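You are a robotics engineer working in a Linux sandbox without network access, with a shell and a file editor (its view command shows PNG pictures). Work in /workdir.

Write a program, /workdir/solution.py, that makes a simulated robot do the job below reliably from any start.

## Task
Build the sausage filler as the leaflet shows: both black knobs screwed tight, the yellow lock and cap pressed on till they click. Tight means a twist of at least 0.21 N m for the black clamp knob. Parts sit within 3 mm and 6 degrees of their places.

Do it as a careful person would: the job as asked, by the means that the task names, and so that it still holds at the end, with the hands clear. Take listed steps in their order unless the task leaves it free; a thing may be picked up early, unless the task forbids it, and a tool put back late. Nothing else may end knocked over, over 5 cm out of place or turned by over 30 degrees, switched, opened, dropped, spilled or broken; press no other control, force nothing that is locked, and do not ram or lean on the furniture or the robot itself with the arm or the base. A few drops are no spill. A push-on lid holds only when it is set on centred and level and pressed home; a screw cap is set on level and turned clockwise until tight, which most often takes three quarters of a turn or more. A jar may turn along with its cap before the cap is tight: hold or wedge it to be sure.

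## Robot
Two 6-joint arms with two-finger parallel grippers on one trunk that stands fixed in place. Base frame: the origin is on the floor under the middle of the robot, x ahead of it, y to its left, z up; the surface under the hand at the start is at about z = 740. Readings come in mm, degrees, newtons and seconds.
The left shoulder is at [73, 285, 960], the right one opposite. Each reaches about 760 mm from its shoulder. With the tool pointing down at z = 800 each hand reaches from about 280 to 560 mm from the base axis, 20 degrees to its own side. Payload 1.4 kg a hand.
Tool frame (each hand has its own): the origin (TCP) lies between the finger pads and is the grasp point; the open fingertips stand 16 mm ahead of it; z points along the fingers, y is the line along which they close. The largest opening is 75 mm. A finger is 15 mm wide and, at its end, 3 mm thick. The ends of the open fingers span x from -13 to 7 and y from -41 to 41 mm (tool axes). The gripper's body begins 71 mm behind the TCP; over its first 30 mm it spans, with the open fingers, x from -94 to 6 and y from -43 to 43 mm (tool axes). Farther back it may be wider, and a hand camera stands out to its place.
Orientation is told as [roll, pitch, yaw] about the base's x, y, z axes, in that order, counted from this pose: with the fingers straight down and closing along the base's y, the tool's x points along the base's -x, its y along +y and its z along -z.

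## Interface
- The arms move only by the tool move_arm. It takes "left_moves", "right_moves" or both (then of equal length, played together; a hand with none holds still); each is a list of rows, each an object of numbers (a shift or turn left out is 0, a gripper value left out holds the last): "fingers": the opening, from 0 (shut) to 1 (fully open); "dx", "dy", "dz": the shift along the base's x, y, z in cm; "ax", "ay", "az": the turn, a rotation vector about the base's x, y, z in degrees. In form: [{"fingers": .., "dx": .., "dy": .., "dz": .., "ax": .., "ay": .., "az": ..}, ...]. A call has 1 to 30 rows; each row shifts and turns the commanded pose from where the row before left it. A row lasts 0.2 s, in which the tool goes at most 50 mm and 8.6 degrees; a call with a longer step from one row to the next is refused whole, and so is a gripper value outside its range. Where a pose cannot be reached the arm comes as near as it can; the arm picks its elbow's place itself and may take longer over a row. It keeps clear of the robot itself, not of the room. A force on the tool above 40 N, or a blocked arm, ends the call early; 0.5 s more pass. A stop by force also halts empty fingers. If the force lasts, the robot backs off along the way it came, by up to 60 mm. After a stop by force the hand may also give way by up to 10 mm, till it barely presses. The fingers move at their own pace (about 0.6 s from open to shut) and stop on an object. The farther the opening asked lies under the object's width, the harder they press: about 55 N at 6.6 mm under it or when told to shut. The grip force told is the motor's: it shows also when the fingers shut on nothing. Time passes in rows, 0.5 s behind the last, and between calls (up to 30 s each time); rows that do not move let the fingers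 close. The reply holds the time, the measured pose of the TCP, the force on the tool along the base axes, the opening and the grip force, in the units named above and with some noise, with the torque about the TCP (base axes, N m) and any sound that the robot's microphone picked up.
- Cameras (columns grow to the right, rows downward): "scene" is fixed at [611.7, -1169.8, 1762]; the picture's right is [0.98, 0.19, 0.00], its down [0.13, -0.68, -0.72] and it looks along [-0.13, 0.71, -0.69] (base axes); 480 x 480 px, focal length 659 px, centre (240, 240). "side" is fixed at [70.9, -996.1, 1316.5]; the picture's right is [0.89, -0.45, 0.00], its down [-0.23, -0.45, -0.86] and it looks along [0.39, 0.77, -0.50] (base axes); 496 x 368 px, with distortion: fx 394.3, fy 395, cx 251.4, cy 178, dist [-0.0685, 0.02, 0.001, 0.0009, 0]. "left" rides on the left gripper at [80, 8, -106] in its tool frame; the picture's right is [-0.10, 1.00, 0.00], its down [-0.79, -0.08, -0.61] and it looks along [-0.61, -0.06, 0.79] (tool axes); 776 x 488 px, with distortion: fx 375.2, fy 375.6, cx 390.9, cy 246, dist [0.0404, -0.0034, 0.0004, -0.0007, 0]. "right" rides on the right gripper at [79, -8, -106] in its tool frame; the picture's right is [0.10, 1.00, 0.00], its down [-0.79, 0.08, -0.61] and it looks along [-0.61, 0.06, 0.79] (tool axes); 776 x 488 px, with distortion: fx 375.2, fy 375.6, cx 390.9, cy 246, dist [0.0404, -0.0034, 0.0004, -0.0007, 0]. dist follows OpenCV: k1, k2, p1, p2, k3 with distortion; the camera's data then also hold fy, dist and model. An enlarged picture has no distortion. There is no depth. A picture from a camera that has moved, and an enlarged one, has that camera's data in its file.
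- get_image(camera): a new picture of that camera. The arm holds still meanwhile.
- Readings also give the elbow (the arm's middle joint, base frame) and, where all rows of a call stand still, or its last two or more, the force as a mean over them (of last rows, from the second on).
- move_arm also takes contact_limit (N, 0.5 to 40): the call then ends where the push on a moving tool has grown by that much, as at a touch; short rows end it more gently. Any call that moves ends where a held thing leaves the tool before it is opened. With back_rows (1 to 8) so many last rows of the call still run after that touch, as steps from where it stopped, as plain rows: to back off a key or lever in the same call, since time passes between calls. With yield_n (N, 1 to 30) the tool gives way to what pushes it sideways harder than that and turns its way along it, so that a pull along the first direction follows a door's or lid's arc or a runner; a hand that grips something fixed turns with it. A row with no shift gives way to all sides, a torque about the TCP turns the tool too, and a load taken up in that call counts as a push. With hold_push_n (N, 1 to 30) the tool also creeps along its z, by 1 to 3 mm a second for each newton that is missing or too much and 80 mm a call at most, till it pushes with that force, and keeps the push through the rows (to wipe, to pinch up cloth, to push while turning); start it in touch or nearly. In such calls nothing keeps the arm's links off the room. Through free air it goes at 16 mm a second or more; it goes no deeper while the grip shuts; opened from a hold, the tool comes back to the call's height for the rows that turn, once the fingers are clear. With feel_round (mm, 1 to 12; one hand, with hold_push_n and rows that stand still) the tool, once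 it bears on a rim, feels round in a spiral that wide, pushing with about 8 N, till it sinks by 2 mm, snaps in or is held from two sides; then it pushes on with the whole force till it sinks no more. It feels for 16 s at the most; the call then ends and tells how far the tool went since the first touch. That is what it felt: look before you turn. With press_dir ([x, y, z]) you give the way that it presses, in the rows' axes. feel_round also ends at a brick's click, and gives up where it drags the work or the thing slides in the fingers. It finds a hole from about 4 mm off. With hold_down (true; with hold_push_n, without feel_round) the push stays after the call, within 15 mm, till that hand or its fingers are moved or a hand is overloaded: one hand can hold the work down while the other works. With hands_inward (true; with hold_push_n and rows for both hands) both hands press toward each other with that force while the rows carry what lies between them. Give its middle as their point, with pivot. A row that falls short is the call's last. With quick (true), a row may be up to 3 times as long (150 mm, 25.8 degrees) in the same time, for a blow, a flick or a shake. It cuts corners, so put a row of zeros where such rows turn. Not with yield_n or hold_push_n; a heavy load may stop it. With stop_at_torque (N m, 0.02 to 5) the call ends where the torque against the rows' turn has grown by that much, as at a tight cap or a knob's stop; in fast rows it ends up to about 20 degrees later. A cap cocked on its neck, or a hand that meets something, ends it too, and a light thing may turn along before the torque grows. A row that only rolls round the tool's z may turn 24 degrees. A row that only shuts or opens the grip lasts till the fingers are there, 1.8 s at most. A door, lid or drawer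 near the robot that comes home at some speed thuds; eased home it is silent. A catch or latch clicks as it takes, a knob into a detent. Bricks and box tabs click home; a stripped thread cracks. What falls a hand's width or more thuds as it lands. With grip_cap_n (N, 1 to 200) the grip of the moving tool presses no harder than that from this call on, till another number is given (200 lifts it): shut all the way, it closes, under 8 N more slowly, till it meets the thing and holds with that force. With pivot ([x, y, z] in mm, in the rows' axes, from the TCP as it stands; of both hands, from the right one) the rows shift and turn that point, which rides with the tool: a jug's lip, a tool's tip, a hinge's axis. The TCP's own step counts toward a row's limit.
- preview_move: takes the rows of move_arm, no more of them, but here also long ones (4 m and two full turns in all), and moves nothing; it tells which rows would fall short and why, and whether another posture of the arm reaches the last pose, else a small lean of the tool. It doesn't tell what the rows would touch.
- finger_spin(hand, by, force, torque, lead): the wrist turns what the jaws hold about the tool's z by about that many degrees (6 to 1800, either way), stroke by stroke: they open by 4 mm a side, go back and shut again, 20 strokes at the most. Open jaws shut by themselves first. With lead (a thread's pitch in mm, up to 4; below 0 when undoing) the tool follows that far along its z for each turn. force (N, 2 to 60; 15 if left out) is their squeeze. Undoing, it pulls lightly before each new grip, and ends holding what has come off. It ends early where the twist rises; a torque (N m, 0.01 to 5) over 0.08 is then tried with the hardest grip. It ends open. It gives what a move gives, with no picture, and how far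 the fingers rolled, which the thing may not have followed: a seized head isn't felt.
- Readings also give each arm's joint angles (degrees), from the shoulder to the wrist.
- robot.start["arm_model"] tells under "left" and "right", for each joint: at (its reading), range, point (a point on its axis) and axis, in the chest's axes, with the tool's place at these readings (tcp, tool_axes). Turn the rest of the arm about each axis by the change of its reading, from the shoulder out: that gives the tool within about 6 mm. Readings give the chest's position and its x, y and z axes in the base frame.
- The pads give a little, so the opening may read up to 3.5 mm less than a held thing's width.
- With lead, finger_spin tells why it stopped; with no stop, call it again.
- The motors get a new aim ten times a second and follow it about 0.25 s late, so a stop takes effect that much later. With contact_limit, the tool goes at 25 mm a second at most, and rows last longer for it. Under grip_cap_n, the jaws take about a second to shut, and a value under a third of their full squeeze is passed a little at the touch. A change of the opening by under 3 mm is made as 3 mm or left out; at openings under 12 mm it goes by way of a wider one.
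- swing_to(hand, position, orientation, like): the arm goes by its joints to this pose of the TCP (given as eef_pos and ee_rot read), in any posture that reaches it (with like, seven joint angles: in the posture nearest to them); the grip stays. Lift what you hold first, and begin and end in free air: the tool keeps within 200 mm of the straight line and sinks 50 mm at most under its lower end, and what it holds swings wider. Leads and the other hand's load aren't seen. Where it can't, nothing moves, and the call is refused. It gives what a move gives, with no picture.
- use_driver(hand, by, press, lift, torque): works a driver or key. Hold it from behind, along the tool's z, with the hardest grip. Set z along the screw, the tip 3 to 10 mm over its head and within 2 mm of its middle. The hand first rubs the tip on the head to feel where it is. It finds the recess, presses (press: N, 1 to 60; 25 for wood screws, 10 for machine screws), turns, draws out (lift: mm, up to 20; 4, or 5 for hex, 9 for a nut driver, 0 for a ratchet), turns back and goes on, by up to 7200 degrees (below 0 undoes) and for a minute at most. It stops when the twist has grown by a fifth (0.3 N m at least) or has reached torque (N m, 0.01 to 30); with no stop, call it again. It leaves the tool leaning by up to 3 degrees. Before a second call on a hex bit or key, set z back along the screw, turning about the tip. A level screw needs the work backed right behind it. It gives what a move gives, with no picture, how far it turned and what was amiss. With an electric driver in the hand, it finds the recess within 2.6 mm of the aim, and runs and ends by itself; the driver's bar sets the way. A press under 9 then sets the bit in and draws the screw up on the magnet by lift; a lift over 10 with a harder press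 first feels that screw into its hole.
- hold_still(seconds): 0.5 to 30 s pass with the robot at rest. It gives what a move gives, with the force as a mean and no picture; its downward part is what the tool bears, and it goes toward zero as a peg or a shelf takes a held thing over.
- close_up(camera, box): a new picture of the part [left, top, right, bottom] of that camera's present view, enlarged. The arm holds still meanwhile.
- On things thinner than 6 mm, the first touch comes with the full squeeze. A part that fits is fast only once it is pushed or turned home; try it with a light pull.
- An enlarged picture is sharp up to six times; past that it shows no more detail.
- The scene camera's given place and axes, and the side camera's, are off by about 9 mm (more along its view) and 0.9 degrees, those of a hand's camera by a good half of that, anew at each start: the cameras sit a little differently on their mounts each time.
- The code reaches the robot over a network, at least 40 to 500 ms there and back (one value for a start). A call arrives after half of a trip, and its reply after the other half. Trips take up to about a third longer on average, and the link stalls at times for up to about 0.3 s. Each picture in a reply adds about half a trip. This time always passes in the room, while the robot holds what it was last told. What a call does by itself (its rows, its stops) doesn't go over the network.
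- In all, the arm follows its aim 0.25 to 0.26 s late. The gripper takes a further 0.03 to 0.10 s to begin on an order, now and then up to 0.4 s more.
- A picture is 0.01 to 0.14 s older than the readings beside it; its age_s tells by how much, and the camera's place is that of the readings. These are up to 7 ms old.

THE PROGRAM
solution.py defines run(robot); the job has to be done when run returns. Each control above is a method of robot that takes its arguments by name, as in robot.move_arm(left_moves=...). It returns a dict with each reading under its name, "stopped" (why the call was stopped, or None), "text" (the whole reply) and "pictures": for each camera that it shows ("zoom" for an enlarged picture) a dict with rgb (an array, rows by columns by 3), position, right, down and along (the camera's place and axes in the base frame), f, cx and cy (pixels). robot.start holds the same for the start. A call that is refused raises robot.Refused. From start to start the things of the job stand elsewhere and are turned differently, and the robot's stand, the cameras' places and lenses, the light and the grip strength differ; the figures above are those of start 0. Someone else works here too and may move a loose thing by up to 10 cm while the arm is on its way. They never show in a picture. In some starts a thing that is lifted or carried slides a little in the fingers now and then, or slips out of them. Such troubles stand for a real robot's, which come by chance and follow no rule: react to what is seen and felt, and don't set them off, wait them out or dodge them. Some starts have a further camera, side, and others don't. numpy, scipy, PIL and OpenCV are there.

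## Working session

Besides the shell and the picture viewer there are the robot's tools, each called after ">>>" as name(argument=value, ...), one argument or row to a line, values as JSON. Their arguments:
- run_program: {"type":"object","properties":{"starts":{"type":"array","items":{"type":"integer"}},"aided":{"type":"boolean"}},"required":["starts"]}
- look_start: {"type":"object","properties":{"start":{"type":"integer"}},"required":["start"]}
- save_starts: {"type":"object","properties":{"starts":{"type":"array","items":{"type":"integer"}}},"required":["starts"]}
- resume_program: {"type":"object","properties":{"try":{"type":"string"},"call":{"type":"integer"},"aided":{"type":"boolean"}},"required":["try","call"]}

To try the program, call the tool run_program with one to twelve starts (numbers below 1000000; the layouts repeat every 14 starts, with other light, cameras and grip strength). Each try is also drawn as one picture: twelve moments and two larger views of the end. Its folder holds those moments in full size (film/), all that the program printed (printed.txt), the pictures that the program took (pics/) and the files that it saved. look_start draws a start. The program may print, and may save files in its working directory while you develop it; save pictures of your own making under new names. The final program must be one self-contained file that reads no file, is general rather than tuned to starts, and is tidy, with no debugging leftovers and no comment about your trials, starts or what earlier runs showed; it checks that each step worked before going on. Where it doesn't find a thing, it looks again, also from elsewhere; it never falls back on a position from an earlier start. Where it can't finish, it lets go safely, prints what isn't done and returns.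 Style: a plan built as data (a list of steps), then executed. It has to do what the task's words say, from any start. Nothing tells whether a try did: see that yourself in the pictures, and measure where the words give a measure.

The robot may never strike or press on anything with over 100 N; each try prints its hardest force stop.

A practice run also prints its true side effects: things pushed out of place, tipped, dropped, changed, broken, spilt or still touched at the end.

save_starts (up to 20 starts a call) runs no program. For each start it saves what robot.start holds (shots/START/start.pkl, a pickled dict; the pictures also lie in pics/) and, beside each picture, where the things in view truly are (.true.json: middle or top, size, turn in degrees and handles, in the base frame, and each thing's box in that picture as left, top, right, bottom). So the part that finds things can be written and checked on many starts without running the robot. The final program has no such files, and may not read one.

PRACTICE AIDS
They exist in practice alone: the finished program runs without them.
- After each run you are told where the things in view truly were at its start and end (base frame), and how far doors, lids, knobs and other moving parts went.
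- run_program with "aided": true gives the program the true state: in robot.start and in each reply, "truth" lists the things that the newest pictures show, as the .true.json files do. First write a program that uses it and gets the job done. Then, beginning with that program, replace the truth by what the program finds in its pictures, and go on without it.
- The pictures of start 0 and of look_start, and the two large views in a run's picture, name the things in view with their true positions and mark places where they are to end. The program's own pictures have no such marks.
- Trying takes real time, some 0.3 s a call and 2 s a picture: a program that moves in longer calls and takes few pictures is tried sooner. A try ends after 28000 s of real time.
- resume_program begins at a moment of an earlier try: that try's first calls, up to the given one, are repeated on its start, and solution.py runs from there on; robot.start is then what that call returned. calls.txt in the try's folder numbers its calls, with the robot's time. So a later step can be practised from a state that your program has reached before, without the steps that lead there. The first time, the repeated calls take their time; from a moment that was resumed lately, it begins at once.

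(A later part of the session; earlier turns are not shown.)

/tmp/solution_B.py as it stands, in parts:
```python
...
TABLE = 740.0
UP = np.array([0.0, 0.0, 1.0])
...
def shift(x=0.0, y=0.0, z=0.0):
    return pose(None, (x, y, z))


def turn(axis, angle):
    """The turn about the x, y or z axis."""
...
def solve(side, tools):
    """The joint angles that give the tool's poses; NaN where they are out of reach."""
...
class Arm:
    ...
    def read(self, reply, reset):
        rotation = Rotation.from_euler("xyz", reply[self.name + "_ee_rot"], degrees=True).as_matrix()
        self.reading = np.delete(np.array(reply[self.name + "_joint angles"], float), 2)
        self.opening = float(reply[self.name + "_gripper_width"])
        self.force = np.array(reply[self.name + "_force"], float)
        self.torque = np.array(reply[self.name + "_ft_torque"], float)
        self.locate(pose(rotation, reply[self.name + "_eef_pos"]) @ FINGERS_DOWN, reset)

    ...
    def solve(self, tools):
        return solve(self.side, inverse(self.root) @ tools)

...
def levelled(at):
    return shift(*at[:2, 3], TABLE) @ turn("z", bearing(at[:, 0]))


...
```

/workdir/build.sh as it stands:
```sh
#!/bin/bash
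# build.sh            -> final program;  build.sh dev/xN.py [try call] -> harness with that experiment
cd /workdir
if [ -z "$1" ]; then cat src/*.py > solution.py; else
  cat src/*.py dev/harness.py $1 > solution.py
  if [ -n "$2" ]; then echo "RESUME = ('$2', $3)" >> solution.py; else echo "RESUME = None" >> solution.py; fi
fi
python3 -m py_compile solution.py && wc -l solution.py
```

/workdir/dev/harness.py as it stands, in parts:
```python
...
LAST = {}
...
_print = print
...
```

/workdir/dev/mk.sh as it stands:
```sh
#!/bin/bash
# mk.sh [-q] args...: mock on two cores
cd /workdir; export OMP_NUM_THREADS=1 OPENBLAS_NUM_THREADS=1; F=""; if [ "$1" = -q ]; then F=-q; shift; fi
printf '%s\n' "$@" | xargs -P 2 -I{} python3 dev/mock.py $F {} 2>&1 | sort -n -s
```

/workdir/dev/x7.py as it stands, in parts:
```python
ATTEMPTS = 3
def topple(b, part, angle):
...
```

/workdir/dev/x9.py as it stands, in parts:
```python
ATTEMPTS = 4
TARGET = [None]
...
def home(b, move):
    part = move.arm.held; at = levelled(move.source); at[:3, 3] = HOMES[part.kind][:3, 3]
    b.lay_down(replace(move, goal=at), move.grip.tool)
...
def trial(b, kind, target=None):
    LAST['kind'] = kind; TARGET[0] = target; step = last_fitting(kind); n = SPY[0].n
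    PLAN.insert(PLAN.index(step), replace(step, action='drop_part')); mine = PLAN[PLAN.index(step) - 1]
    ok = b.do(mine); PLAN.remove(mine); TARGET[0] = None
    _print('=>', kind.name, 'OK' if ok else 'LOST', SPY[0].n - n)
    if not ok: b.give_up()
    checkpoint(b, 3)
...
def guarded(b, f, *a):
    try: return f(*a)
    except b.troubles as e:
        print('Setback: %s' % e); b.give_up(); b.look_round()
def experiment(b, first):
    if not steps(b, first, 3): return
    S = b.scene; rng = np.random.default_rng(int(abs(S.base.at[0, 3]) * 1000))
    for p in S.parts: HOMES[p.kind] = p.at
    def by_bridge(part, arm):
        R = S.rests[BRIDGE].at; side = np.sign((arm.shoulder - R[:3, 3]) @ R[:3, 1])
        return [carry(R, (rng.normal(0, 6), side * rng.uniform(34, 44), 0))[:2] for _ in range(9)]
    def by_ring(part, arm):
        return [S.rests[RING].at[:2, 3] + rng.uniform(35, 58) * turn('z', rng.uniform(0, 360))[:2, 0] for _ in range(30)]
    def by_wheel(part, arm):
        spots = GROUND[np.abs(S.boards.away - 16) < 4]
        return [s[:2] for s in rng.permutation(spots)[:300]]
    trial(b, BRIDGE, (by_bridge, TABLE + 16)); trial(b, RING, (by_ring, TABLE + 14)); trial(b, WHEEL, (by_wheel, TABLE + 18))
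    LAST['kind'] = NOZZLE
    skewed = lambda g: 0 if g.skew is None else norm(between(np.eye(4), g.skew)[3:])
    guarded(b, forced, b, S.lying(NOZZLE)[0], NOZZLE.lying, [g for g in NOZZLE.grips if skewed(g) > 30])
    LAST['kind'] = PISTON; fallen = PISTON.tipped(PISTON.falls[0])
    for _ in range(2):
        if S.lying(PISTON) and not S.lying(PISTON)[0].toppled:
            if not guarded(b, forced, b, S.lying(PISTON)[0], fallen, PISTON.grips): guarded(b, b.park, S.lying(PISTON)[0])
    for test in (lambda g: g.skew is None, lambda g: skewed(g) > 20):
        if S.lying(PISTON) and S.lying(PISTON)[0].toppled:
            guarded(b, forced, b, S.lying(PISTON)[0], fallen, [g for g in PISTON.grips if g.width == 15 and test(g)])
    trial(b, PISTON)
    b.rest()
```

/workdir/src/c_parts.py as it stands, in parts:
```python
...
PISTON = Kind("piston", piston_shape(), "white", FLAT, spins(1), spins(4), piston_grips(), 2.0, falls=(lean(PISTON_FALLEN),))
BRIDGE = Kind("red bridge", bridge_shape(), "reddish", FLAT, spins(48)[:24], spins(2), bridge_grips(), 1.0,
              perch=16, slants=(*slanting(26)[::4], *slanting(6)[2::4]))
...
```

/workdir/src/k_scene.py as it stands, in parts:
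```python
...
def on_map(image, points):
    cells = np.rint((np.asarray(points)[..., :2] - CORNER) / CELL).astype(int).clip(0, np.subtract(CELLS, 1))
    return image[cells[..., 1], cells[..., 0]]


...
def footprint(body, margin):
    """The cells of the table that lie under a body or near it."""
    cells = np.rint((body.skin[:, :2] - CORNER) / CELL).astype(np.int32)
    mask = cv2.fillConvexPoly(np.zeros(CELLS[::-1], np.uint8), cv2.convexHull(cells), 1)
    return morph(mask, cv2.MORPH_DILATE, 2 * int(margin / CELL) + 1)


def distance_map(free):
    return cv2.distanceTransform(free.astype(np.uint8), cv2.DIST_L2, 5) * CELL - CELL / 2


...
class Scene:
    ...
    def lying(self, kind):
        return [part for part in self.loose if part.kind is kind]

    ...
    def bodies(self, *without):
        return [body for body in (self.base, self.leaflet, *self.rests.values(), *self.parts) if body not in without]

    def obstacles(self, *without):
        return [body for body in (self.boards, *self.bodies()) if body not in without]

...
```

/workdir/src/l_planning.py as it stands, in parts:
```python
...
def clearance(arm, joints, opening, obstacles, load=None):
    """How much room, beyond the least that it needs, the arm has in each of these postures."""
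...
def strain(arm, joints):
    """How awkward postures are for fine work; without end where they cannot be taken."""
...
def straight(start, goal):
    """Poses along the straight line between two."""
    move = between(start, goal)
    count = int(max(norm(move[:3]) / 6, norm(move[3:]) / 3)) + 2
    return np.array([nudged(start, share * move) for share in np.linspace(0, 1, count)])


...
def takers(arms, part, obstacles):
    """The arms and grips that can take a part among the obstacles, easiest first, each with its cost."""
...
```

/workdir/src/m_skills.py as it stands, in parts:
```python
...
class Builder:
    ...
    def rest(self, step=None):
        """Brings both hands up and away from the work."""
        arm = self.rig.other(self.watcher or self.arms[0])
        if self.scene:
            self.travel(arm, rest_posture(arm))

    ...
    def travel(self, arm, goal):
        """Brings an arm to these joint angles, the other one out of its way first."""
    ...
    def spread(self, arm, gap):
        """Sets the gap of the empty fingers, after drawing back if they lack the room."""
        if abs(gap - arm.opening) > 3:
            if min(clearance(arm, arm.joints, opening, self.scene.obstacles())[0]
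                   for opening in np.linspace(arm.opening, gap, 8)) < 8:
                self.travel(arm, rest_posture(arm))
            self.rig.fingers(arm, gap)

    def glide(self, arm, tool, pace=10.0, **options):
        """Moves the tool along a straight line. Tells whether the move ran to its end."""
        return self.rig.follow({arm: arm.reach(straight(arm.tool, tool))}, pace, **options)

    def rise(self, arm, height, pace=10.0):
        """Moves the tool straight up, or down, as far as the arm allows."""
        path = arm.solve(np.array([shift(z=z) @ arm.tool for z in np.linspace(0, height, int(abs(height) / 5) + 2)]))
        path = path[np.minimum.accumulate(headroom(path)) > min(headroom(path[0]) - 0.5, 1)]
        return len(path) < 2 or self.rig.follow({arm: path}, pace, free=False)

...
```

```bash
cd /workdir && sed -n 1,330p src/l_planning.py
```

```text
# ---------------------------------------------------------------- keeping clear

LINK_RADIUS = 44.0
HAND_MARGINS = np.r_[np.tile(np.interp(FINGER_POINTS[:, 2], (-60, -5), (6, 1)), 2), np.full(len(HOUSING_POINTS), 7.0)]
TABLE_MARGINS = np.r_[np.tile(np.interp(FINGER_POINTS[:, 2], (-50, 0), (4, -2.5)), 2), np.zeros(len(HOUSING_POINTS))]


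def link_points(arm, joints):
    """Points on the axes of the upper arm, the forearm, the wrist and its motor."""
    places = carry(arm.root, chain(arm.side, joints)[1])
    shares = [np.linspace(0, 1, count + 1)[1:, None] for count in (8, 8, 3, 3)]
    links = [places[..., k:k + 1, :] * (1 - share) + places[..., k + 1:k + 2, :] * share for k, share in enumerate(shares)]
    return np.concatenate(links, -2)[..., 3:, :]


class Limb:
    """An arm and its load, standing still, as a thing to keep clear of."""

    def __init__(self, arm, rise=0.0):
        self.links = link_points(arm, arm.joints) + rise * UP
        bodies = [Body(HOUSING, arm.tool), *arm.hand()[:2], *filter(None, [arm.held])]
        self.bodies = [Body(body.shape, shift(z=rise) @ body.at) for body in bodies]

    def gaps(self, points):
        gaps = np.min([body.gaps(points, 105.0) for body in self.bodies], 0)
        near = ((points > self.links.min(0) - 120) & (points < self.links.max(0) + 120)).all(1)
        away = np.linalg.norm(points[near, None] - self.links, axis=2).min(1) - LINK_RADIUS
        gaps[near] = np.minimum(gaps[near], away)
        return gaps - 28


def clearance(arm, joints, opening, obstacles, load=None):
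    """How much room, beyond the least that it needs, the arm has in each of these postures."""
    joints = np.atleast_2d(joints)
    own = hand_skin(opening) if load is None else np.vstack([hand_skin(opening), load])
    tools, links = arm.tools(joints), link_points(arm, joints)
    points = np.concatenate([own @ tools[:, :3, :3].transpose(0, 2, 1) + tools[:, None, :3, 3], links], 1)
    rest = np.r_[np.zeros(len(own) - len(HAND_MARGINS)), np.full(links.shape[1], LINK_RADIUS + 5)]
    gaps = np.min([thing.gaps(points.reshape(-1, 3)) for thing in (Body(STAND, np.eye(4)), *obstacles)], 0)
    return np.minimum(gaps.reshape(len(joints), -1) - np.r_[HAND_MARGINS, rest],
                      points[..., 2] - TABLE - np.r_[TABLE_MARGINS, rest]).min(1)


def strain(arm, joints):
    """How awkward postures are for fine work; without end where they cannot be taken."""
    room, joints = headroom(joints), np.nan_to_num(joints)
    tools, places = chain(arm.side, joints)
    radius = np.linalg.norm((tools[..., :3, 3] - arm.shoulder)[..., :2], axis=-1)
    bend = np.maximum(joints[..., 2] - ELBOW_BEND, 1)
    cost = (5 / np.maximum(room, 1) + ((joints[..., 4] - 90) / 45) ** 2 + (joints[..., 5] / 110) ** 2
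            + (30 / bend) ** 4 + (radius / 520) ** 4 + (210 / np.maximum(radius, 1)) ** 4)
    clear = STAND.distance(places[..., 2:, :]).min(-1) > LINK_RADIUS + 12
    return np.where((room > 2.5) & (bend > 16) & clear, cost, np.inf)


def straight(start, goal):
    """Poses along the straight line between two."""
    move = between(start, goal)
    count = int(max(norm(move[:3]) / 6, norm(move[3:]) / 3)) + 2
    return np.array([nudged(start, share * move) for share in np.linspace(0, 1, count)])


def route(arm, goal, obstacles, margin=16.0):
    """Postures through which the arm gets to the goal with room to spare; None if there is no way."""
    load = None if arm.held is None else carry(arm.grip, arm.held.shape.skin[:350])
    ends = np.array([arm.joints, goal])
    end_tools, end_room = arm.tools(ends), clearance(arm, ends, arm.opening, obstacles, load)

    def passable(a, b):
        joints = np.linspace(a, b, int(np.abs(b - a).max() / 1.5) + 2)
        for some in (joints[::6], joints):
            away = np.linalg.norm(arm.tools(some)[:, None, :3, 3] - end_tools[:, :3, 3], axis=2)
            need = np.minimum(margin, (end_room - 3 + 0.1 * away).min(1))
            if (clearance(arm, some, arm.opening, obstacles, load) < need).any():
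                return False
        return True

    if passable(*ends):
        return list(ends)
    nodes = [*ends]
    for tool, joints in zip(end_tools, ends):
        for rise, back, tilt in itertools.product((45, 100, 170, 240), (0, 70, 150), (0, 14)):
            own = turn("z", -arm.side * joints[0])[:3, :3]
            nodes.append(arm.solve(nudged(tool, np.r_[own @ (-back, 0, rise), own @ (0, -tilt, 0)])))
        nodes += [arm.solve(nudged(tool, step)) for step in CHANCE.normal((0, 0, 50, 0, 0, 0), (55, 55, 45, 10, 10, 15), (30, 6))]
    for _ in range(40):
        swing = -arm.side * CHANCE.uniform(ends[:, 0].min() - 12, ends[:, 0].max() + 12)
        nodes.append(arm.posture(swing, *CHANCE.uniform((230, 0, 0, 880), (560, 45, 0, 1120))))
        nodes[-1][5] = CHANCE.uniform(*np.sort(ends[:, 5]))
    nodes = np.array(nodes[2:])[np.isfinite(strain(arm, np.array(nodes[2:])))]
    nodes = np.vstack([ends, nodes[clearance(arm, nodes, arm.opening, obstacles, load) > 0.6 * margin]])
    costs = np.linalg.norm((nodes[:, None] - nodes) * (1, 1, 0.8, 0.7, 0.7, 0.5), axis=2) + 15
    checked = {(0, 1)}
    costs[0, 1] = costs[1, 0] = np.inf
    for _ in range(250):
        before, way = dijkstra(costs, indices=1, return_predecessors=True)[1], [0]
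        while before[way[-1]] >= 0:
            way.append(before[way[-1]])
        if len(way) == 1:
            return None
        for a, b in zip(way, way[1:]):
            if (a, b) not in checked and not passable(nodes[a], nodes[b]):
                costs[a, b] = costs[b, a] = np.inf
                break
            checked.add((a, b))
        else:
            return list(nodes[way])
    return None


def framed(cameras, points):
    """The share of the points that a hand's camera, at each of these poses, has in its picture beside the shut fingers."""
    local = (points - cameras[:, None, :3, 3]) @ cameras[:, :3, :3]
    across, down = np.moveaxis(local[..., :2] / np.maximum(local[..., 2:], 1), -1, 0)
    return ((np.abs(across) < 0.95) & (np.abs(down) < 0.58) & (np.abs(across) > 0.8 * down + 0.15)).mean(1)


def watch_posts(watcher, arm, scene, spot, sink):
    """New postures, best first, from which the watcher's camera sees the arm's work at a spot and leaves it room."""
    choices = vantages(watcher, spot, (190, 560), (0, 65), 12000, ((-0.6, -0.35), (0.6, 0.25)))
    cameras, work = watcher.tools(choices) @ watcher.mount, np.vstack([thing.skin for thing in (scene.base, *scene.built)])
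    marks = [work[np.argsort(np.linalg.norm(work - spot, axis=1))[:400:10]]] + ([arm.held.skin[:40]] if arm.held else [])
    rays, own = cameras[:, :3, 3] - spot, unit((arm.tool @ arm.mount)[:2, 3] - spot[:2])
    away, novelty = np.linalg.norm(rays, axis=1), np.linalg.norm((cameras - watcher.tool @ watcher.mount)[:, :3, 3], axis=1)
    costs = (away / 250 + (rays[:, :2] @ own) ** 2 / (rays[:, :2] ** 2).sum(1) + ((rays[:, 2] / away - 0.55) / 0.3) ** 2
             + 0.15 * strain(watcher, choices) + 2 * np.exp(-(novelty / 90) ** 2)
             - 2 * framed(cameras, work[::len(work) // 60]) - 5 * framed(cameras, around(spot, np.array([35, 35, 20]))))
    limbs = [Limb(arm, rise) for rise in (-sink, 0, 30)]
    things = [scene.base, *scene.parts]
    posts = []
    for some in np.array_split(np.argsort(costs), len(costs) // 60 + 1):
        if len(posts) < 25 and len(some):
            for k in some[clearance(watcher, choices[some], 0, [*scene.obstacles(), *limbs]) > 22][:15]:
                hidden = [np.any([body.hides(spot + rays[k], points) for body in (*limbs[1].bodies, *things)], 0).mean()
                          for points in marks]
                posts.append((costs[k] + 3 * sum(hidden), k))
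    return [choices[k] for _, k in sorted(posts)]


# ---------------------------------------------------------------- choosing how to hold a part

HOVER = 40.0
HAND_CORNERS = np.array([(x, y, z, 1) for x, z, half in ((6, 16, 0), (-5, 16, 0), (-99, -66, 49), (83, -90, 22), (96, -107, 22))
                         for y in (-half, half)])


@dataclass
class Move:
    """How a part goes from one place to another: both poses are those on which the grip lies."""
    arm: Arm
    grip: Grip
    shape: Shape
    source: np.ndarray
    goal: np.ndarray
    cost: float


def freed(grip):
    """The fingers' gap that lets go of a part."""
    return min(grip.width + 12, grip.opening, WIDEST)


def hold_costs(arm, holds, poses, rise):
    """The strain of each of the tool's poses on a part for each of the part's poses, there and lifted."""
    tools = poses[None] @ np.array(holds)[:, None]
    above, costs = (tools[..., 2, :] @ HAND_CORNERS.T).min(-1) > TABLE - 3, np.full(tools.shape[:2], np.inf)
    costs[above] = sum(strain(arm, arm.solve(shift(z=z) @ tools[above])) for z in (0, rise)) / 2
    return costs


def has_room(arm, tool, opening, rise, obstacles):
    """Whether the hand can come straight down to this pose."""
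    joints = arm.solve(np.array([shift(z=z) @ tool for z in spaced(0, rise, 14)]))
    return all(clearance(arm, some, opening, obstacles).min() > 0 for some in (joints[:1], joints[1:]))


def hemmed_in(tool, opening, obstacles):
    """Whether the hand could not rise from this pose straight up into free air."""
    points = (carry(tool, hand_skin(opening)[::3]) + np.outer(range(60, 241, 30), UP)[:, None]).reshape(-1, 3)
    return min(thing.gaps(points).min() for thing in obstacles) < 8


def can_take(arm, grip, part, source, obstacles):
    """Whether the hand has room to come down on a part and to shut, and the part to turn square in it."""
    tool, others = source @ grip.approach, [thing for thing in obstacles if thing is not part]
    if not has_room(arm, tool, grip.opening, HOVER, [part, *others]) or not has_room(arm, tool, grip.width, 1, others):
        return False
    turned = carry(tool @ inverse(grip.tool), part.shape.skin)
    return grip.skew is None or all(thing.gaps(turned).min() > min(4, thing.gaps(part.skin).min() - 1) for thing in others)


def takers(arms, part, obstacles):
    """The arms and grips that can take a part among the obstacles, easiest first, each with its cost."""
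    grips, sources = part.kind.grips, part.at @ part.kind.symmetry
    options = [(arm, grip, grip.cost + costs) for arm in arms
               for grip, costs in zip(grips, hold_costs(arm, [grip.approach for grip in grips], sources, HOVER))]
    for arm, grip, costs in sorted(options, key=lambda option: option[2].min()):
        for k in np.argsort(costs)[:np.isfinite(costs).sum()]:
            if can_take(arm, grip, part, sources[k], obstacles):
                yield arm, grip, costs[k]
                break


def plan_move(arms, part, goal, rise, obstacles, later, rough=False, effort=400):
    """The easiest way for one arm to take a part among the obstacles and to set it down among the later ones."""
    kind = part.kind
    grips = [grip for grip in kind.grips if rough or not grip.rough]
    sources, goals = part.at @ kind.symmetry, goal @ kind.symmetry
    options = []
    for arm in arms:
        taking = hold_costs(arm, [grip.approach for grip in grips], sources, HOVER)
        setting = 1.5 * hold_costs(arm, [grip.tool for grip in grips], goals, rise)
        options += [(grip.cost + a.min() + b.min(), arm, grip, a, b) for grip, a, b in zip(grips, taking, setting)]
    best, checks = None, itertools.count()

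    def easiest(poses, costs, fits):
        return next(((poses[k], costs[k]) for k in np.argsort(costs)[:np.isfinite(costs).sum()]
                     if next(checks) < effort and fits(poses[k])), (None, np.inf))

    for least, arm, grip, taking, setting in sorted(options, key=lambda option: option[0]):
        if least >= (best.cost if best else np.inf):
            break
        source, first = easiest(sources, taking, lambda at: can_take(arm, grip, part, at, obstacles))
        if source is not None:
            first += 2 * hemmed_in(source @ grip.approach, grip.opening, obstacles)
            target, second = easiest(goals, setting, lambda at: all(
                has_room(arm, at @ grip.tool, gap, height, later) for gap, height in ((freed(grip), rise), (grip.width, 1))))
            if grip.cost + first + second < (best.cost if best else np.inf):
                best = Move(arm, grip, part.shape, source, target, grip.cost + first + second)
    return best


def in_the_way(move, rise, parts):
    """Those of the parts that leave no room for a move, and the cells of the table that it needs."""
    arm, grip, taken = move.arm, move.grip, Body(move.shape, move.source)
    needed = [footprint(Body(shape, tool), 30) for tool in (move.source @ grip.approach, move.goal @ grip.tool)
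              for shape in (HOUSING, BLADE)]
    return [part for part in parts if not can_take(arm, grip, taken, move.source, [part])
            or not has_room(arm, move.goal @ grip.tool, freed(grip), rise, [part])], np.any(needed, 0)


@dataclass
class Stage:
    """The filler as it stands before a step, the pose at which the step's part is let go, and the room over it."""
    filler: list
    seat: np.ndarray
    rise: float


def staged(step, base):
    before = itertools.takewhile(lambda other: other is not step, PLAN)
    built = [Body(other.kind.shape, base @ other.seat) for other in before if other.action == "fit_part"]
    return Stage([Body(BASE, base), *built], base @ shift(z=step.release) @ step.seat, step.entries[0] + 14)


def last_fitting(kind):
    return [step for step in PLAN if step.action == "fit_part" and step.kind is kind][-1]


class Padded:
    """A body with a margin round it."""

    def __init__(self, body, margin):
        self.body, self.margin = body, margin

    def gaps(self, points):
        return self.body.gaps(points) - self.margin


def crowded(arms, scene, parts, base, margin):
    """Those of the parts that no hand could take when their turn comes, with the filler being built there."""
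    fixed, found = scene.obstacles(scene.base, *scene.parts), []
    for part in parts:
        filler = [Padded(body, margin) for body in staged(last_fitting(part.kind), base).filler]
        if not any(takers(arms, part, [*fixed, *filler])) and any(takers(arms, part, fixed)):
            found.append(part)
    return found


def parking_places(scene, part, taken, stance, count=900):
    """Poses, with costs, at which a part in that stance would lie free on the table, outside the cells that are taken."""
    for body in scene.bodies(part):
        taken = taken | footprint(body, 8 + 0.15 * (body.skin[:, 2].max() - TABLE))
    room = np.minimum(scene.room, distance_map(~taken))
    spots = GROUND[(room > 30) & (GROUND[..., 0] > 240) & (GROUND[..., 0] < 660) & (np.abs(GROUND[..., 1]) < 600)]
    places = [shift(*spot) @ turn("z", CHANCE.uniform(0, 360)) @ stance for spot in CHANCE.permutation(spots)[:count]]
    places = [(on_map(room, carry(place, part.shape.skin[:200])).min(), place) for place in places]
    return [((25 + 150 * part.toppled) / free, place) for free, place in places if free > 18][:250]


def some_turns(kind, at):
    return at @ kind.symmetry[::len(kind.symmetry) // 8 + 1]


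def easiest_places(arms, part, obstacles, places, onward=None):
    """The part as it would lie at those of the places to which it is carried best.

    Where it is to go on from there, onward has for each arm the tool's poses on it, each with what it costs later.
    """
    def least(holds, place):
        return min(((hold_costs(arm, tools, some_turns(part.kind, place), HOVER).min(1) + costs).min()
                    for arm in arms if holds[arm] for tools, costs in [zip(*holds[arm])]), default=np.inf)

    now = {arm: [] for arm in arms}
    for arm, grip, cost in itertools.islice(takers(arms, part, obstacles), 60 if part.toppled else 24):
        now[arm].append((grip.tool, cost))
    places = [(cost + least(now, place) + norm((place - part.at)[:3, 3]) / 400, place) for cost, place in places]
    places = [(cost + (least(onward, place) if onward else 0), place) for cost, place in places if np.isfinite(cost)]
    return [Part(part.kind, place) for cost, place in sorted(places, key=lambda item: item[0])[:12] if np.isfinite(cost)]


def seating_costs(arm, grips, seats, rise, obstacles):
    """How awkward it is to set a part on one of these seats with each grip, or after a change to the best one."""
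    costs = [grip.cost + next((row[k] for k in np.argsort(row)[:4] if row[k] < 20
                               and has_room(arm, seats[k] @ grip.tool, freed(grip), rise, obstacles)), 20)
             for grip, row in zip(grips, hold_costs(arm, [grip.tool for grip in grips], seats, rise))]
    return np.minimum(costs, min(costs) + 8)


def plan_parking(arms, scene, part, taken, obstacles, stage):
    """A way to lay a part on a free spot from where it can be brought to its seat, or at least be taken again."""
    if part.toppled:
        return plan_righting(arms, scene, part, taken, obstacles)
    kind, later = part.kind, scene.obstacles(part)
    then = [*scene.obstacles(part, scene.base, *scene.built), *stage.filler]
    fine = [grip for grip in kind.grips if not grip.rough and grip.skew is None]
    seating = {arm: seating_costs(arm, fine, stage.seat @ kind.symmetry, stage.rise, then) for arm in arms}
    best = min(arms, key=lambda arm: seating[arm].min())
```

```bash
cd /workdir && sed -n 330,400p src/l_planning.py; python3 - <<'EOF'
s=open('/workdir/dev/x9.py').read()
s=s[:s.index("    trial(b, BRIDGE, (by_bridge")]
s=s.replace("def experiment(b, first):",'''def push_over(b, rng):
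    S = b.scene; part = S.lying(PISTON)[0]; obst = S.obstacles(part)
    taken = np.any([footprint(body, 8) for body in S.bodies(part)], 0); room = np.minimum(S.room, distance_map(~taken))
    ways = [w for w in (turn('z', a)[:3, 0] for a in rng.permutation(np.arange(0, 360, 10))) if on_map(room, part.at[:3, 3] + np.outer(np.arange(50, 230, 10), w)).min() > 12]
    for way in ways:
        for arm, grip, _ in itertools.islice(takers(b.arms, part, S.obstacles()), 12):
            for k in range(4):
                tool = shift(*-30 * way + 12 * UP) @ part.at @ turn('z', 90 * k) @ grip.tool; end = shift(*150 * way - 15 * UP) @ tool
                if abs(way @ tool[:3, 1]) < 0.8: continue
                q = arm.solve(np.array([shift(z=70) @ tool, *straight(tool, end), shift(z=70) @ end]))
                if np.isfinite(strain(arm, q)).all() and clearance(arm, q, 0, obst).min() > 5 and clearance(arm, q[:2], 0, [part]).min() > 3:
                    b.spread(arm, 0); b.travel(arm, q[0]); b.glide(arm, tool); b.glide(arm, end, 6); b.rise(arm, 70)
                    S.parts.remove(part); b.rest(); _print('pushed piston', way.round(1)); return True
    _print('no way to push')
def experiment(b, first):''')
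s+='''    trial(b, BRIDGE, (by_bridge, TABLE + 16))
    for _ in range(3):
        LAST['kind'] = PISTON
        if not S.lying(PISTON) or S.lying(PISTON)[0].toppled: break
        if not guarded(b, push_over, b, rng):
            guarded(b, b.park, S.lying(PISTON)[0], footprint(S.lying(PISTON)[0], 60)); continue
        trial(b, PISTON)
    b.rest()
'''
s=s.replace("at = levelled(move.source); at[:3, 3]","at = levelled(move.source); at[:3, 3]")
s=s.replace("ATTEMPTS = 4","ATTEMPTS = 3")
open('/workdir/dev/x10.py','w').write(s)
EOF
sleep 100; cat /tmp/mk_new.txt
```

```text
    best = min(arms, key=lambda arm: seating[arm].min())

    @functools.cache
    def choices(handing_over):
        places = parking_places(scene, part, taken | handing_over & (FROM_SHOULDERS.max(0) > 690), kind.lying)
        onward = {arm: [(grip.tool, cost) for grip, cost in zip(fine, seating[arm]) if arm is best or not handing_over]
                  for arm in arms}
        return easiest_places(arms, part, obstacles, places, onward)

    tests = [lambda parked: plan_move(arms, parked, stage.seat, stage.rise, then, then, effort=120),
             lambda parked: any(takers([best], parked, then)), lambda parked: any(takers(arms, parked, then))]
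    moves = (test(parked) and plan_move(arms, part, parked.at, HOVER, obstacles, later, True)
             for test in tests for handing_over in (False, True) for parked in choices(handing_over))
    return next(filter(None, moves), None)


def plan_righting(arms, scene, part, taken, obstacles):
    """A way to turn a fallen part towards its own stance, or else to lay it where that can be done.

    A small part is let go as soon as it is sure to tip on by itself.
    """
    def moves(source, among, places, onward=None):
        return filter(None, (plan_move(arms, source, laid.at, HOVER, among, later, True)
                             for laid in easiest_places(arms, source, among, places, onward)))

    kind, later, holds = part.kind, scene.obstacles(part), [grip.tool for grip in part.kind.grips]
    angles = (180, 100) if lean(part.at) > 135 else (kind.falls[0], 30 * kind.small)
    same, turned = (parking_places(scene, part, taken, kind.tipped(angle)) for angle in angles)
    move = next(moves(part, obstacles, turned), None)
    if move or not turned:
        return move
    goals = np.vstack([some_turns(kind, place) for _, place in turned[:80]])
    onward = {arm: [hold for hold in zip(holds, hold_costs(arm, holds, goals, HOVER).min(1)) if hold[1] < 20] for arm in arms}
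    options = list(itertools.islice(moves(part, obstacles, same, onward), 4))
    return next((move for move in options if any(moves(Part(kind, move.goal), later, turned))), options[0] if options else None)


# ---------------------------------------------------------------- choosing how to press and to turn

def press_poses(top, tilts=(8, 14, 20, 27, 35)):
    """The poses at which the shut fingertips stand on a point."""
    return np.array([pinch(top, heading, tilt, 0.3) for heading in range(0, 360, 10) for tilt in tilts])


def press_costs(arm, tools):
    """The strain of pressing down from these poses; it grows with the load on the soft wrist."""
    joints = arm.solve(tools)
    bend = np.linalg.norm(arm.give(np.nan_to_num(joints), -UP, (0, 0, 16))[..., 3:], axis=-1)
    return strain(arm, joints) + strain(arm, arm.solve(shift(z=15) @ tools)) / 2 + (bend / 0.2) ** 2


def plan_press(arms, top, obstacles, gap=0):
    """The arm and the tool's pose for pressing down on a point, or on both sides of it."""
    tools = press_poses(top)
    options = [(cost, arm, tool) for arm in arms for cost, tool in zip(press_costs(arm, tools), tools) if np.isfinite(cost)]
    for _, arm, tool in sorted(options, key=lambda option: option[0]):
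        if has_room(arm, tool, gap, 15, obstacles):
            return arm, tool
    raise Setback("no hand has the room to press")


def plan_strokes(arms, seat, obstacles):
    """The arm and the tool's poses, 5 degrees apart, for a long and easy clockwise stroke on a knob."""
    options = []
    for arm, grip in itertools.product(arms, [grip for grip in KNOB.grips if not grip.rough]):
        outward = shift(*seat[:3, 3]) @ turn("z", bearing(seat[:3, 3] - arm.shoulder))
        tools = np.array([outward @ turn("z", angle) @ grip.tool for angle in range(100, -101, -5)])
        joints = arm.solve(tools)
        costs = np.where(headroom(joints) > 5, strain(arm, joints), np.inf)
        costs[clearance(arm, np.nan_to_num(joints), grip.opening, obstacles) < 1] = np.inf
        options += [(costs[first:last].max() + grip.cost + 60 / (last - first - 3), arm, tools[first:last])
Traceback (most recent call last):
  File "/workdir/dev/mock.py", line 105, in <module>
    B=Mock(arms,S); ims=[topview(S,scale=.5,title=arg)]
                         ~~~~~~~^^^^^^^^^^^^^^^^^^^^^^
  File "<string>", line 7, in topview
KeyError: 'reddish'
Traceback (most recent call last):
  File "/workdir/dev/mock.py", line 105, in <module>
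    B=Mock(arms,S); ims=[topview(S,scale=.5,title=arg)]
                         ~~~~~~~^^^^^^^^^^^^^^^^^^^^^^
  File "<string>", line 7, in topview
KeyError: 'reddish'
Traceback (most recent call last):
  File "/workdir/dev/mock.py", line 105, in <module>
    B=Mock(arms,S); ims=[topview(S,scale=.5,title=arg)]
                         ~~~~~~~^^^^^^^^^^^^^^^^^^^^^^
  File "<string>", line 7, in topview
KeyError: 'reddish'
Traceback (most recent call last):
  File "/workdir/dev/mock.py", line 105, in <module>
    B=Mock(arms,S); ims=[topview(S,scale=.5,title=arg)]
                         ~~~~~~~^^^^^^^^^^^^^^^^^^^^^^
  File "<string>", line 7, in topview
KeyError: 'reddish'
Traceback (most recent call last):
  File "/workdir/dev/mock.py", line 105, in <module>
    B=Mock(arms,S); ims=[topview(S,scale=.5,title=arg)]
                         ~~~~~~~^^^^^^^^^^^^^^^^^^^^^^
  File "<string>", line 7, in topview
KeyError: 'reddish'
Traceback (most recent call last):
  File "/workdir/dev/mock.py", line 105, in <module>
    B=Mock(arms,S); ims=[topview(S,scale=.5,title=arg)]
                         ~~~~~~~^^^^^^^^^^^^^^^^^^^^^^
  File "<string>", line 7, in topview
KeyError: 'reddish'
Traceback (most recent call last):
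  File "/workdir/dev/mock.py", line 105, in <module>
    B=Mock(arms,S); ims=[topview(S,scale=.5,title=arg)]
                         ~~~~~~~^^^^^^^^^^^^^^^^^^^^^^
  File "<string>", line 7, in topview
KeyError: 'reddish'
Traceback (most recent call last):
  File "/workdir/dev/mock.py", line 105, in <module>
    B=Mock(arms,S); ims=[topview(S,scale=.5,title=arg)]
                         ~~~~~~~^^^^^^^^^^^^^^^^^^^^^^
  File "<string>", line 7, in topview
KeyError: 'reddish'
Traceback (most recent call last):
  File "/workdir/dev/mock.py", line 105, in <module>
    B=Mock(arms,S); ims=[topview(S,scale=.5,title=arg)]
                         ~~~~~~~^^^^^^^^^^^^^^^^^^^^^^
  File "<string>", line 7, in topview
KeyError: 'reddish'
Traceback (most recent call last):
  File "/workdir/dev/mock.py", line 105, in <module>
    B=Mock(arms,S); ims=[topview(S,scale=.5,title=arg)]
                         ~~~~~~~^^^^^^^^^^^^^^^^^^^^^^
  File "<string>", line 7, in topview
KeyError: 'reddish'
Traceback (most recent call last):
  File "/workdir/dev/mock.py", line 105, in <module>
    B=Mock(arms,S); ims=[topview(S,scale=.5,title=arg)]
                         ~~~~~~~^^^^^^^^^^^^^^^^^^^^^^
  File "<string>", line 7, in topview
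KeyError: 'reddish'
Traceback (most recent call last):
  File "/workdir/dev/mock.py", line 105, in <module>
    B=Mock(arms,S); ims=[topview(S,scale=.5,title=arg)]
                         ~~~~~~~^^^^^^^^^^^^^^^^^^^^^^
  File "<string>", line 7, in topview
KeyError: 'reddish'
Traceback (most recent call last):
  File "/workdir/dev/mock.py", line 105, in <module>
    B=Mock(arms,S); ims=[topview(S,scale=.5,title=arg)]
                         ~~~~~~~^^^^^^^^^^^^^^^^^^^^^^
  File "<string>", line 7, in topview
KeyError: 'reddish'
Traceback (most recent call last):
  File "/workdir/dev/mock.py", line 105, in <module>
    B=Mock(arms,S); ims=[topview(S,scale=.5,title=arg)]
                         ~~~~~~~^^^^^^^^^^^^^^^^^^^^^^
  File "<string>", line 7, in topview
KeyError: 'reddish'
```

```bash
cd /workdir && grep -n "'red'" dev/top.py | head -3; sed -i "s/'red': *(\([^)]*\))/'red':(\1),'reddish':(\1)/; s/red=(\([^)]*\))/red=(\1),reddish=(\1)/" dev/top.py; grep -n "reddish" dev/top.py | cut -c1-250; ./build.sh dev/x10.py && python3 -m py_compile solution.py && (./dev/mk.sh -q 0 1 2 3 4 5 6 7 8 9 10 11 12 13 > /tmp/mk_new.txt 2>&1 &)
```

```text
5:    C=dict(white=(255,255,255),yellow=(240,210,0),blue=(0,60,230),red=(200,0,0),reddish=(200,0,0),black=(20,20,20))
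3437 solution.py
```

>>> run_program(
  starts=[73,78,83,76,80],
  aided=true,
)

```text
start 73: the program ran to its end; ended at 694 s after 336 calls; force stops 0; side effects: none; picture: runs/056_start73/film.png
truly, at the start (base frame, mm): sausage filler base middle [385.0, -169.0, 841.0], turned -104.0 degrees; filling nozzle middle [314.0, 267.0, 753.0], turned -23.0 degrees; blue sealing ring middle [416.0, 243.0, 756.0], turned -92.0 degrees; filler barrel middle [506.0, 56.0, 795.0], turned -116.0 degrees; piston middle [601.0, -206.0, 829.0], turned -39.0 degrees; red bridge middle [531.0, -411.0, 761.0], turned -95.0 degrees; nylon washer middle [261.0, -321.0, 742.0], turned -47.0 degrees; nylon washer middle [352.0, -494.0, 742.0], turned -95.0 degrees; hand wheel middle [475.0, -564.0, 747.0], turned 86.0 degrees; yellow nozzle lock middle [644.0, 170.0, 746.0], turned -9.0 degrees; black clamp knob middle [257.0, -181.0, 748.0], turned -107.0 degrees; black clamp knob middle [636.0, -338.0, 748.0], turned -21.0 degrees; yellow spindle cap middle [355.0, -419.0, 748.0], turned 120.0 degrees; washer rest middle [340.0, -340.0, 747.0], turned -90.0 degrees; lock rest middle [340.0, 110.0, 746.0], turned -90.0 degrees; nozzle rest middle [380.0, 20.0, 748.0], turned -90.0 degrees
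truly, at the end (base frame, mm): sausage filler base middle [426.0, -151.0, 841.0], turned -92.0 degrees; filling nozzle middle [314.0, 267.0, 753.0], turned -23.0 degrees; blue sealing ring middle [416.0, 243.0, 756.0], turned -92.0 degrees; filler barrel middle [506.0, 56.0, 795.0], turned -116.0 degrees; piston middle [641.0, -244.0, 829.0], turned 134.0 degrees; red bridge middle [318.0, -590.0, 745.0], turned -32.0 degrees; nylon washer middle [261.0, -321.0, 742.0], turned -47.0 degrees; nylon washer middle [352.0, -494.0, 742.0], turned -95.0 degrees; hand wheel middle [475.0, -564.0, 747.0], turned 86.0 degrees; yellow nozzle lock middle [644.0, 170.0, 746.0], turned -9.0 degrees; black clamp knob middle [257.0, -181.0, 748.0], turned -107.0 degrees; black clamp knob middle [636.0, -338.0, 748.0], turned -21.0 degrees; yellow spindle cap middle [355.0, -419.0, 748.0], turned 120.0 degrees; washer rest middle [340.0, -340.0, 747.0], turned -90.0 degrees; seal board middle [416.0, 243.0, 747.0], turned -92.0 degrees; bridge rest middle [534.0, -411.0, 748.0], turned -94.0 degrees
90 the red bridge was propped.
 seen [(27, [486, -413, 754])] true [(24, [487, -411, 754])]
held red bridge from lean 0 
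=> red bridge OK 89
pushed piston [-0.2  1.   0. ]
 seen [(0, [616, -220, 829])] true [(0, [614, -218, 829])]
held piston from lean 0 
=> piston OK 48
pushed piston [-0.2  1.   0. ]
 seen [(0, [627, -234, 829])] true [(0, [626, -232, 829])]
held piston from lean 0 
=> piston OK 47
pushed piston [0.2 1.  0. ]
 seen [(0, [642, -246, 829])] true [(0, [639, -242, 829])]
held piston from lean 0 
=> piston OK 47
calls 336 clock 694 cpu 120

start 78: the program ran to its end; ended at 722 s after 361 calls; force stops 0; side effects: none; picture: runs/056_start78/film.png
truly, at the start (base frame, mm): sausage filler base middle [532.0, -52.0, 841.0], turned 114.0 degrees; filling nozzle middle [357.0, -88.0, 753.0], turned 135.0 degrees; blue sealing ring middle [363.0, 319.0, 756.0], turned -94.0 degrees; filler barrel middle [723.0, 117.0, 795.0], turned 129.0 degrees; piston middle [525.0, 323.0, 829.0], turned -74.0 degrees; red bridge middle [503.0, -338.0, 761.0], turned -93.0 degrees; nylon washer middle [280.0, -36.0, 742.0], turned -109.0 degrees; nylon washer middle [370.0, 3.0, 742.0], turned -152.0 degrees; hand wheel middle [300.0, -469.0, 747.0], turned -148.0 degrees; yellow nozzle lock middle [236.0, -105.0, 746.0], turned -86.0 degrees; black clamp knob middle [248.0, -207.0, 748.0], turned 2.0 degrees; black clamp knob middle [387.0, -373.0, 748.0], turned -171.0 degrees; yellow spindle cap middle [599.0, -259.0, 748.0], turned -20.0 degrees; nozzle rest middle [380.0, 120.0, 748.0], turned -90.0 degrees; washer rest middle [340.0, -240.0, 747.0], turned -90.0 degrees; lock rest middle [340.0, 210.0, 746.0], turned -90.0 degrees
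truly, at the end (base frame, mm): sausage filler base middle [402.0, -77.0, 841.0], turned 36.0 degrees; filling nozzle middle [249.0, 70.0, 753.0], turned 174.0 degrees; blue sealing ring middle [363.0, 319.0, 756.0], turned -94.0 degrees; filler barrel middle [723.0, 117.0, 795.0], turned 129.0 degrees; piston middle [516.0, 295.0, 829.0], turned 62.0 degrees; red bridge middle [466.0, -513.0, 745.0], turned -46.0 degrees; nylon washer middle [280.0, -36.0, 742.0], turned -109.0 degrees; nylon washer middle [422.0, -266.0, 742.0], turned 161.0 degrees; hand wheel middle [300.0, -469.0, 747.0], turned -148.0 degrees; yellow nozzle lock middle [236.0, -105.0, 746.0], turned -86.0 degrees; black clamp knob middle [248.0, -207.0, 748.0], turned 2.0 degrees; black clamp knob middle [387.0, -373.0, 748.0], turned -171.0 degrees; yellow spindle cap middle [599.0, -259.0, 748.0], turned -20.0 degrees; seal board middle [363.0, 319.0, 747.0], turned -94.0 degrees; washer rest middle [340.0, -240.0, 747.0], turned -90.0 degrees; lock rest middle [340.0, 210.0, 746.0], turned -90.0 degrees
122 the red bridge was propped.
 seen [(22, [452, -336, 754])] true [(20, [451, -335, 755])]
held red bridge from lean 0 
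=> red bridge OK 85
pushed piston [0. 1. 0.]
 seen [(0, [525, 308, 829])] true [(0, [525, 306, 829])]
held piston from lean 0 
=> piston OK 44
pushed piston [-0.2 -1.   0. ]
 seen [(0, [526, 319, 829])] true [(0, [526, 316, 829])]
held piston from lean 0 
=> piston OK 43
pushed piston [0. 1. 0.]
 seen [(0, [520, 298, 829])] true [(0, [519, 296, 829])]
held piston from lean 0 
=> piston OK 45
calls 361 clock 722 cpu 127

start 83: the program ran to its end; ended at 786 s after 379 calls; force stops 0; side effects: none; picture: runs/056_start83/film.png
truly, at the start (base frame, mm): sausage filler base middle [562.0, -69.0, 841.0], turned 94.0 degrees; filling nozzle middle [362.0, 196.0, 753.0], turned 5.0 degrees; blue sealing ring middle [455.0, 337.0, 756.0], turned -93.0 degrees; filler barrel middle [597.0, 124.0, 795.0], turned -174.0 degrees; piston middle [661.0, 364.0, 829.0], turned -123.0 degrees; red bridge middle [612.0, -291.0, 761.0], turned -95.0 degrees; nylon washer middle [443.0, -116.0, 742.0], turned 148.0 degrees; nylon washer middle [345.0, -299.0, 742.0], turned 159.0 degrees; hand wheel middle [529.0, -462.0, 747.0], turned 54.0 degrees; yellow nozzle lock middle [554.0, 408.0, 746.0], turned 162.0 degrees; black clamp knob middle [451.0, -333.0, 748.0], turned -92.0 degrees; black clamp knob middle [382.0, -74.0, 748.0], turned -112.0 degrees; yellow spindle cap middle [370.0, -413.0, 748.0], turned -57.0 degrees; washer rest middle [440.0, -240.0, 747.0], turned -90.0 degrees; lock rest middle [440.0, 210.0, 746.0], turned -90.0 degrees; nozzle rest middle [480.0, 120.0, 748.0], turned -90.0 degrees
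truly, at the end (base frame, mm): sausage filler base middle [443.0, -86.0, 841.0], turned 25.0 degrees; filling nozzle middle [362.0, 196.0, 753.0], turned 5.0 degrees; blue sealing ring middle [455.0, 337.0, 756.0], turned -93.0 degrees; filler barrel middle [597.0, 124.0, 795.0], turned -174.0 degrees; piston middle [639.0, 380.0, 829.0], turned -159.0 degrees; red bridge middle [440.0, -571.0, 745.0], turned -163.0 degrees; nylon washer middle [440.0, -402.0, 742.0], turned 103.0 degrees; nylon washer middle [345.0, -299.0, 742.0], turned 159.0 degrees; hand wheel middle [529.0, -462.0, 747.0], turned 54.0 degrees; yellow nozzle lock middle [554.0, 408.0, 746.0], turned 162.0 degrees; black clamp knob middle [451.0, -333.0, 748.0], turned -92.0 degrees; black clamp knob middle [384.0, -514.0, 748.0], turned -177.0 degrees; yellow spindle cap middle [370.0, -413.0, 748.0], turned -57.0 degrees; seal board middle [455.0, 337.0, 747.0], turned -93.0 degrees; washer rest middle [429.0, -250.0, 747.0], turned -76.0 degrees; lock rest middle [440.0, 210.0, 746.0], turned -90.0 degrees
126 the red bridge was propped.
 seen [(0, [557, -278, 745])] true [(0, [557, -276, 745])]
held red bridge from lean 0 
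=> red bridge OK 92
pushed piston [0. 1. 0.]
 seen [(0, [661, 365, 829])] true [(0, [658, 362, 829])]
held piston from lean 0 
=> piston OK 50
pushed piston [ 0.3 -0.9  0. ]
 seen [(0, [652, 373, 829])] true [(0, [649, 369, 829])]
held piston from lean 0 
=> piston OK 48
pushed piston [ 0.2 -1.   0. ]
 seen [(0, [644, 387, 829])] true [(0, [642, 383, 829])]
held piston from lean 0 
=> piston OK 46
calls 379 clock 785 cpu 101

start 76: the program ran to its end; ended at 1047 s after 493 calls; force stops 0; side effects: none; picture: runs/056_start76/film.png
truly, at the start (base frame, mm): sausage filler base middle [577.0, -36.0, 841.0], turned 105.0 degrees; filling nozzle middle [304.0, -78.0, 753.0], turned 175.0 degrees; blue sealing ring middle [344.0, 358.0, 756.0], turned -107.0 degrees; filler barrel middle [586.0, 172.0, 795.0], turned -57.0 degrees; piston middle [529.0, 322.0, 829.0], turned -133.0 degrees; red bridge middle [572.0, -250.0, 761.0], turned -103.0 degrees; nylon washer middle [320.0, 13.0, 746.0], turned 7.0 degrees; nylon washer middle [440.0, -92.0, 742.0], turned -21.0 degrees; hand wheel middle [369.0, -391.0, 747.0], turned -180.0 degrees; yellow nozzle lock middle [423.0, 220.0, 746.0], turned -128.0 degrees; black clamp knob middle [478.0, -283.0, 748.0], turned 123.0 degrees; black clamp knob middle [417.0, -40.0, 748.0], turned -69.0 degrees; yellow spindle cap middle [515.0, -463.0, 748.0], turned -138.0 degrees; washer rest middle [340.0, -240.0, 747.0], turned -90.0 degrees; nozzle rest middle [329.0, 45.0, 748.0], turned -107.0 degrees; lock rest middle [340.0, 210.0, 746.0], turned -90.0 degrees
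truly, at the end (base frame, mm): sausage filler base middle [391.0, -65.0, 841.0], turned 48.0 degrees; filling nozzle middle [460.0, -527.0, 753.0], turned 72.0 degrees; blue sealing ring middle [344.0, 358.0, 756.0], turned -107.0 degrees; filler barrel middle [586.0, 172.0, 795.0], turned -57.0 degrees; piston middle [375.0, 518.0, 829.0], turned 157.0 degrees; red bridge middle [532.0, -394.0, 745.0], turned -173.0 degrees; nylon washer middle [320.0, 13.0, 746.0], turned 7.0 degrees; nylon washer middle [403.0, -290.0, 742.0], turned -48.0 degrees; hand wheel middle [369.0, -391.0, 747.0], turned -180.0 degrees; yellow nozzle lock middle [423.0, 220.0, 746.0], turned -128.0 degrees; black clamp knob middle [471.0, -282.0, 748.0], turned 123.0 degrees; black clamp knob middle [301.0, -543.0, 748.0], turned -146.0 degrees; yellow spindle cap middle [515.0, -463.0, 748.0], turned -138.0 degrees; seal board middle [344.0, 358.0, 747.0], turned -107.0 degrees; washer rest middle [340.0, -240.0, 747.0], turned -90.0 degrees; lock rest middle [340.0, 210.0, 746.0], turned -90.0 degrees
166 the red bridge was propped.
 seen [] true [(22, [523, -238, 753])]
 seen [] true [(22, [523, -238, 753])]
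 seen [(0, [527, -238, 745])] true [(22, [523, -238, 753])]
held red bridge from lean 0 
=> red bridge OK 167
pushed piston [ 0.9 -0.3  0. ]
 seen [(0, [409, 516, 829])] true [(0, [405, 511, 829])]
held piston from lean 0 
=> piston OK 47
pushed piston [1. 0. 0.]
 seen [(0, [391, 515, 829])] true [(0, [390, 512, 829])]
held piston from lean 0 
=> piston OK 46
pushed piston [1.  0.2 0. ]
 seen [(0, [388, 513, 829])] true [(0, [387, 510, 829])]
held piston from lean 0 
=> piston OK 47
calls 493 clock 1047 cpu 231

start 80: the program ran to its end; ended at 888 s after 436 calls; force stops 0; side effects: none; picture: runs/056_start80/film.png
truly, at the start (base frame, mm): sausage filler base middle [514.0, -11.0, 841.0], turned 89.0 degrees; filling nozzle middle [671.0, 83.0, 753.0], turned -144.0 degrees; blue sealing ring middle [436.0, 406.0, 756.0], turned -106.0 degrees; filler barrel middle [551.0, 248.0, 795.0], turned -100.0 degrees; piston middle [756.0, 229.0, 829.0], turned 97.0 degrees; red bridge middle [636.0, -253.0, 761.0], turned -92.0 degrees; nylon washer middle [535.0, -156.0, 742.0], turned 67.0 degrees; nylon washer middle [427.0, -284.0, 742.0], turned -111.0 degrees; hand wheel middle [610.0, -418.0, 747.0], turned -68.0 degrees; yellow nozzle lock middle [560.0, 158.0, 746.0], turned 146.0 degrees; black clamp knob middle [326.0, -80.0, 748.0], turned -132.0 degrees; black clamp knob middle [391.0, -19.0, 748.0], turned 70.0 degrees; yellow spindle cap middle [387.0, 41.0, 748.0], turned 173.0 degrees; washer rest middle [390.0, -190.0, 747.0], turned -90.0 degrees; nozzle rest middle [430.0, 170.0, 748.0], turned -90.0 degrees; lock rest middle [390.0, 260.0, 746.0], turned -90.0 degrees
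truly, at the end (base frame, mm): sausage filler base middle [383.0, -24.0, 841.0], turned 28.0 degrees; filling nozzle middle [671.0, 83.0, 753.0], turned -144.0 degrees; blue sealing ring middle [436.0, 406.0, 756.0], turned -106.0 degrees; filler barrel middle [551.0, 248.0, 795.0], turned -100.0 degrees; piston middle [753.0, 213.0, 829.0], turned 95.0 degrees; red bridge middle [589.0, -249.0, 756.0], turned -128.0 degrees; nylon washer middle [535.0, -156.0, 742.0], turned 67.0 degrees; nylon washer middle [427.0, -284.0, 742.0], turned -111.0 degrees; hand wheel middle [610.0, -418.0, 747.0], turned -68.0 degrees; yellow nozzle lock middle [560.0, 158.0, 746.0], turned 146.0 degrees; black clamp knob middle [352.0, -485.0, 748.0], turned 145.0 degrees; black clamp knob middle [377.0, -382.0, 748.0], turned 16.0 degrees; yellow spindle cap middle [330.0, 187.0, 748.0], turned -174.0 degrees; seal board middle [436.0, 406.0, 747.0], turned -106.0 degrees; lock rest middle [390.0, 260.0, 746.0], turned -90.0 degrees; washer rest middle [390.0, -190.0, 747.0], turned -90.0 degrees
163 the red bridge was propped.
 seen [(0, [590, -250, 761])] true [(7, [590, -250, 756])]
held red bridge from lean 7 
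209 the right hand cannot reach there.
 seen [(7, [590, -251, 756])] true [(7, [588, -250, 756])]
held red bridge from lean 7 
255 the right hand cannot reach there.
=> red bridge LOST 112
pushed piston [0. 1. 0.]
 seen [(0, [757, 223, 829])] true [(0, [755, 222, 829])]
held piston from lean 0 
=> piston OK 47
pushed piston [0. 1. 0.]
 seen [(0, [757, 211, 829])] true [(0, [754, 210, 829])]
held piston from lean 0 
=> piston OK 42
pushed piston [0.5 0.9 0. ]
 seen [(0, [758, 215, 829])] true [(0, [756, 211, 829])]
held piston from lean 0 
=> piston OK 46
calls 436 clock 888 cpu 106
```

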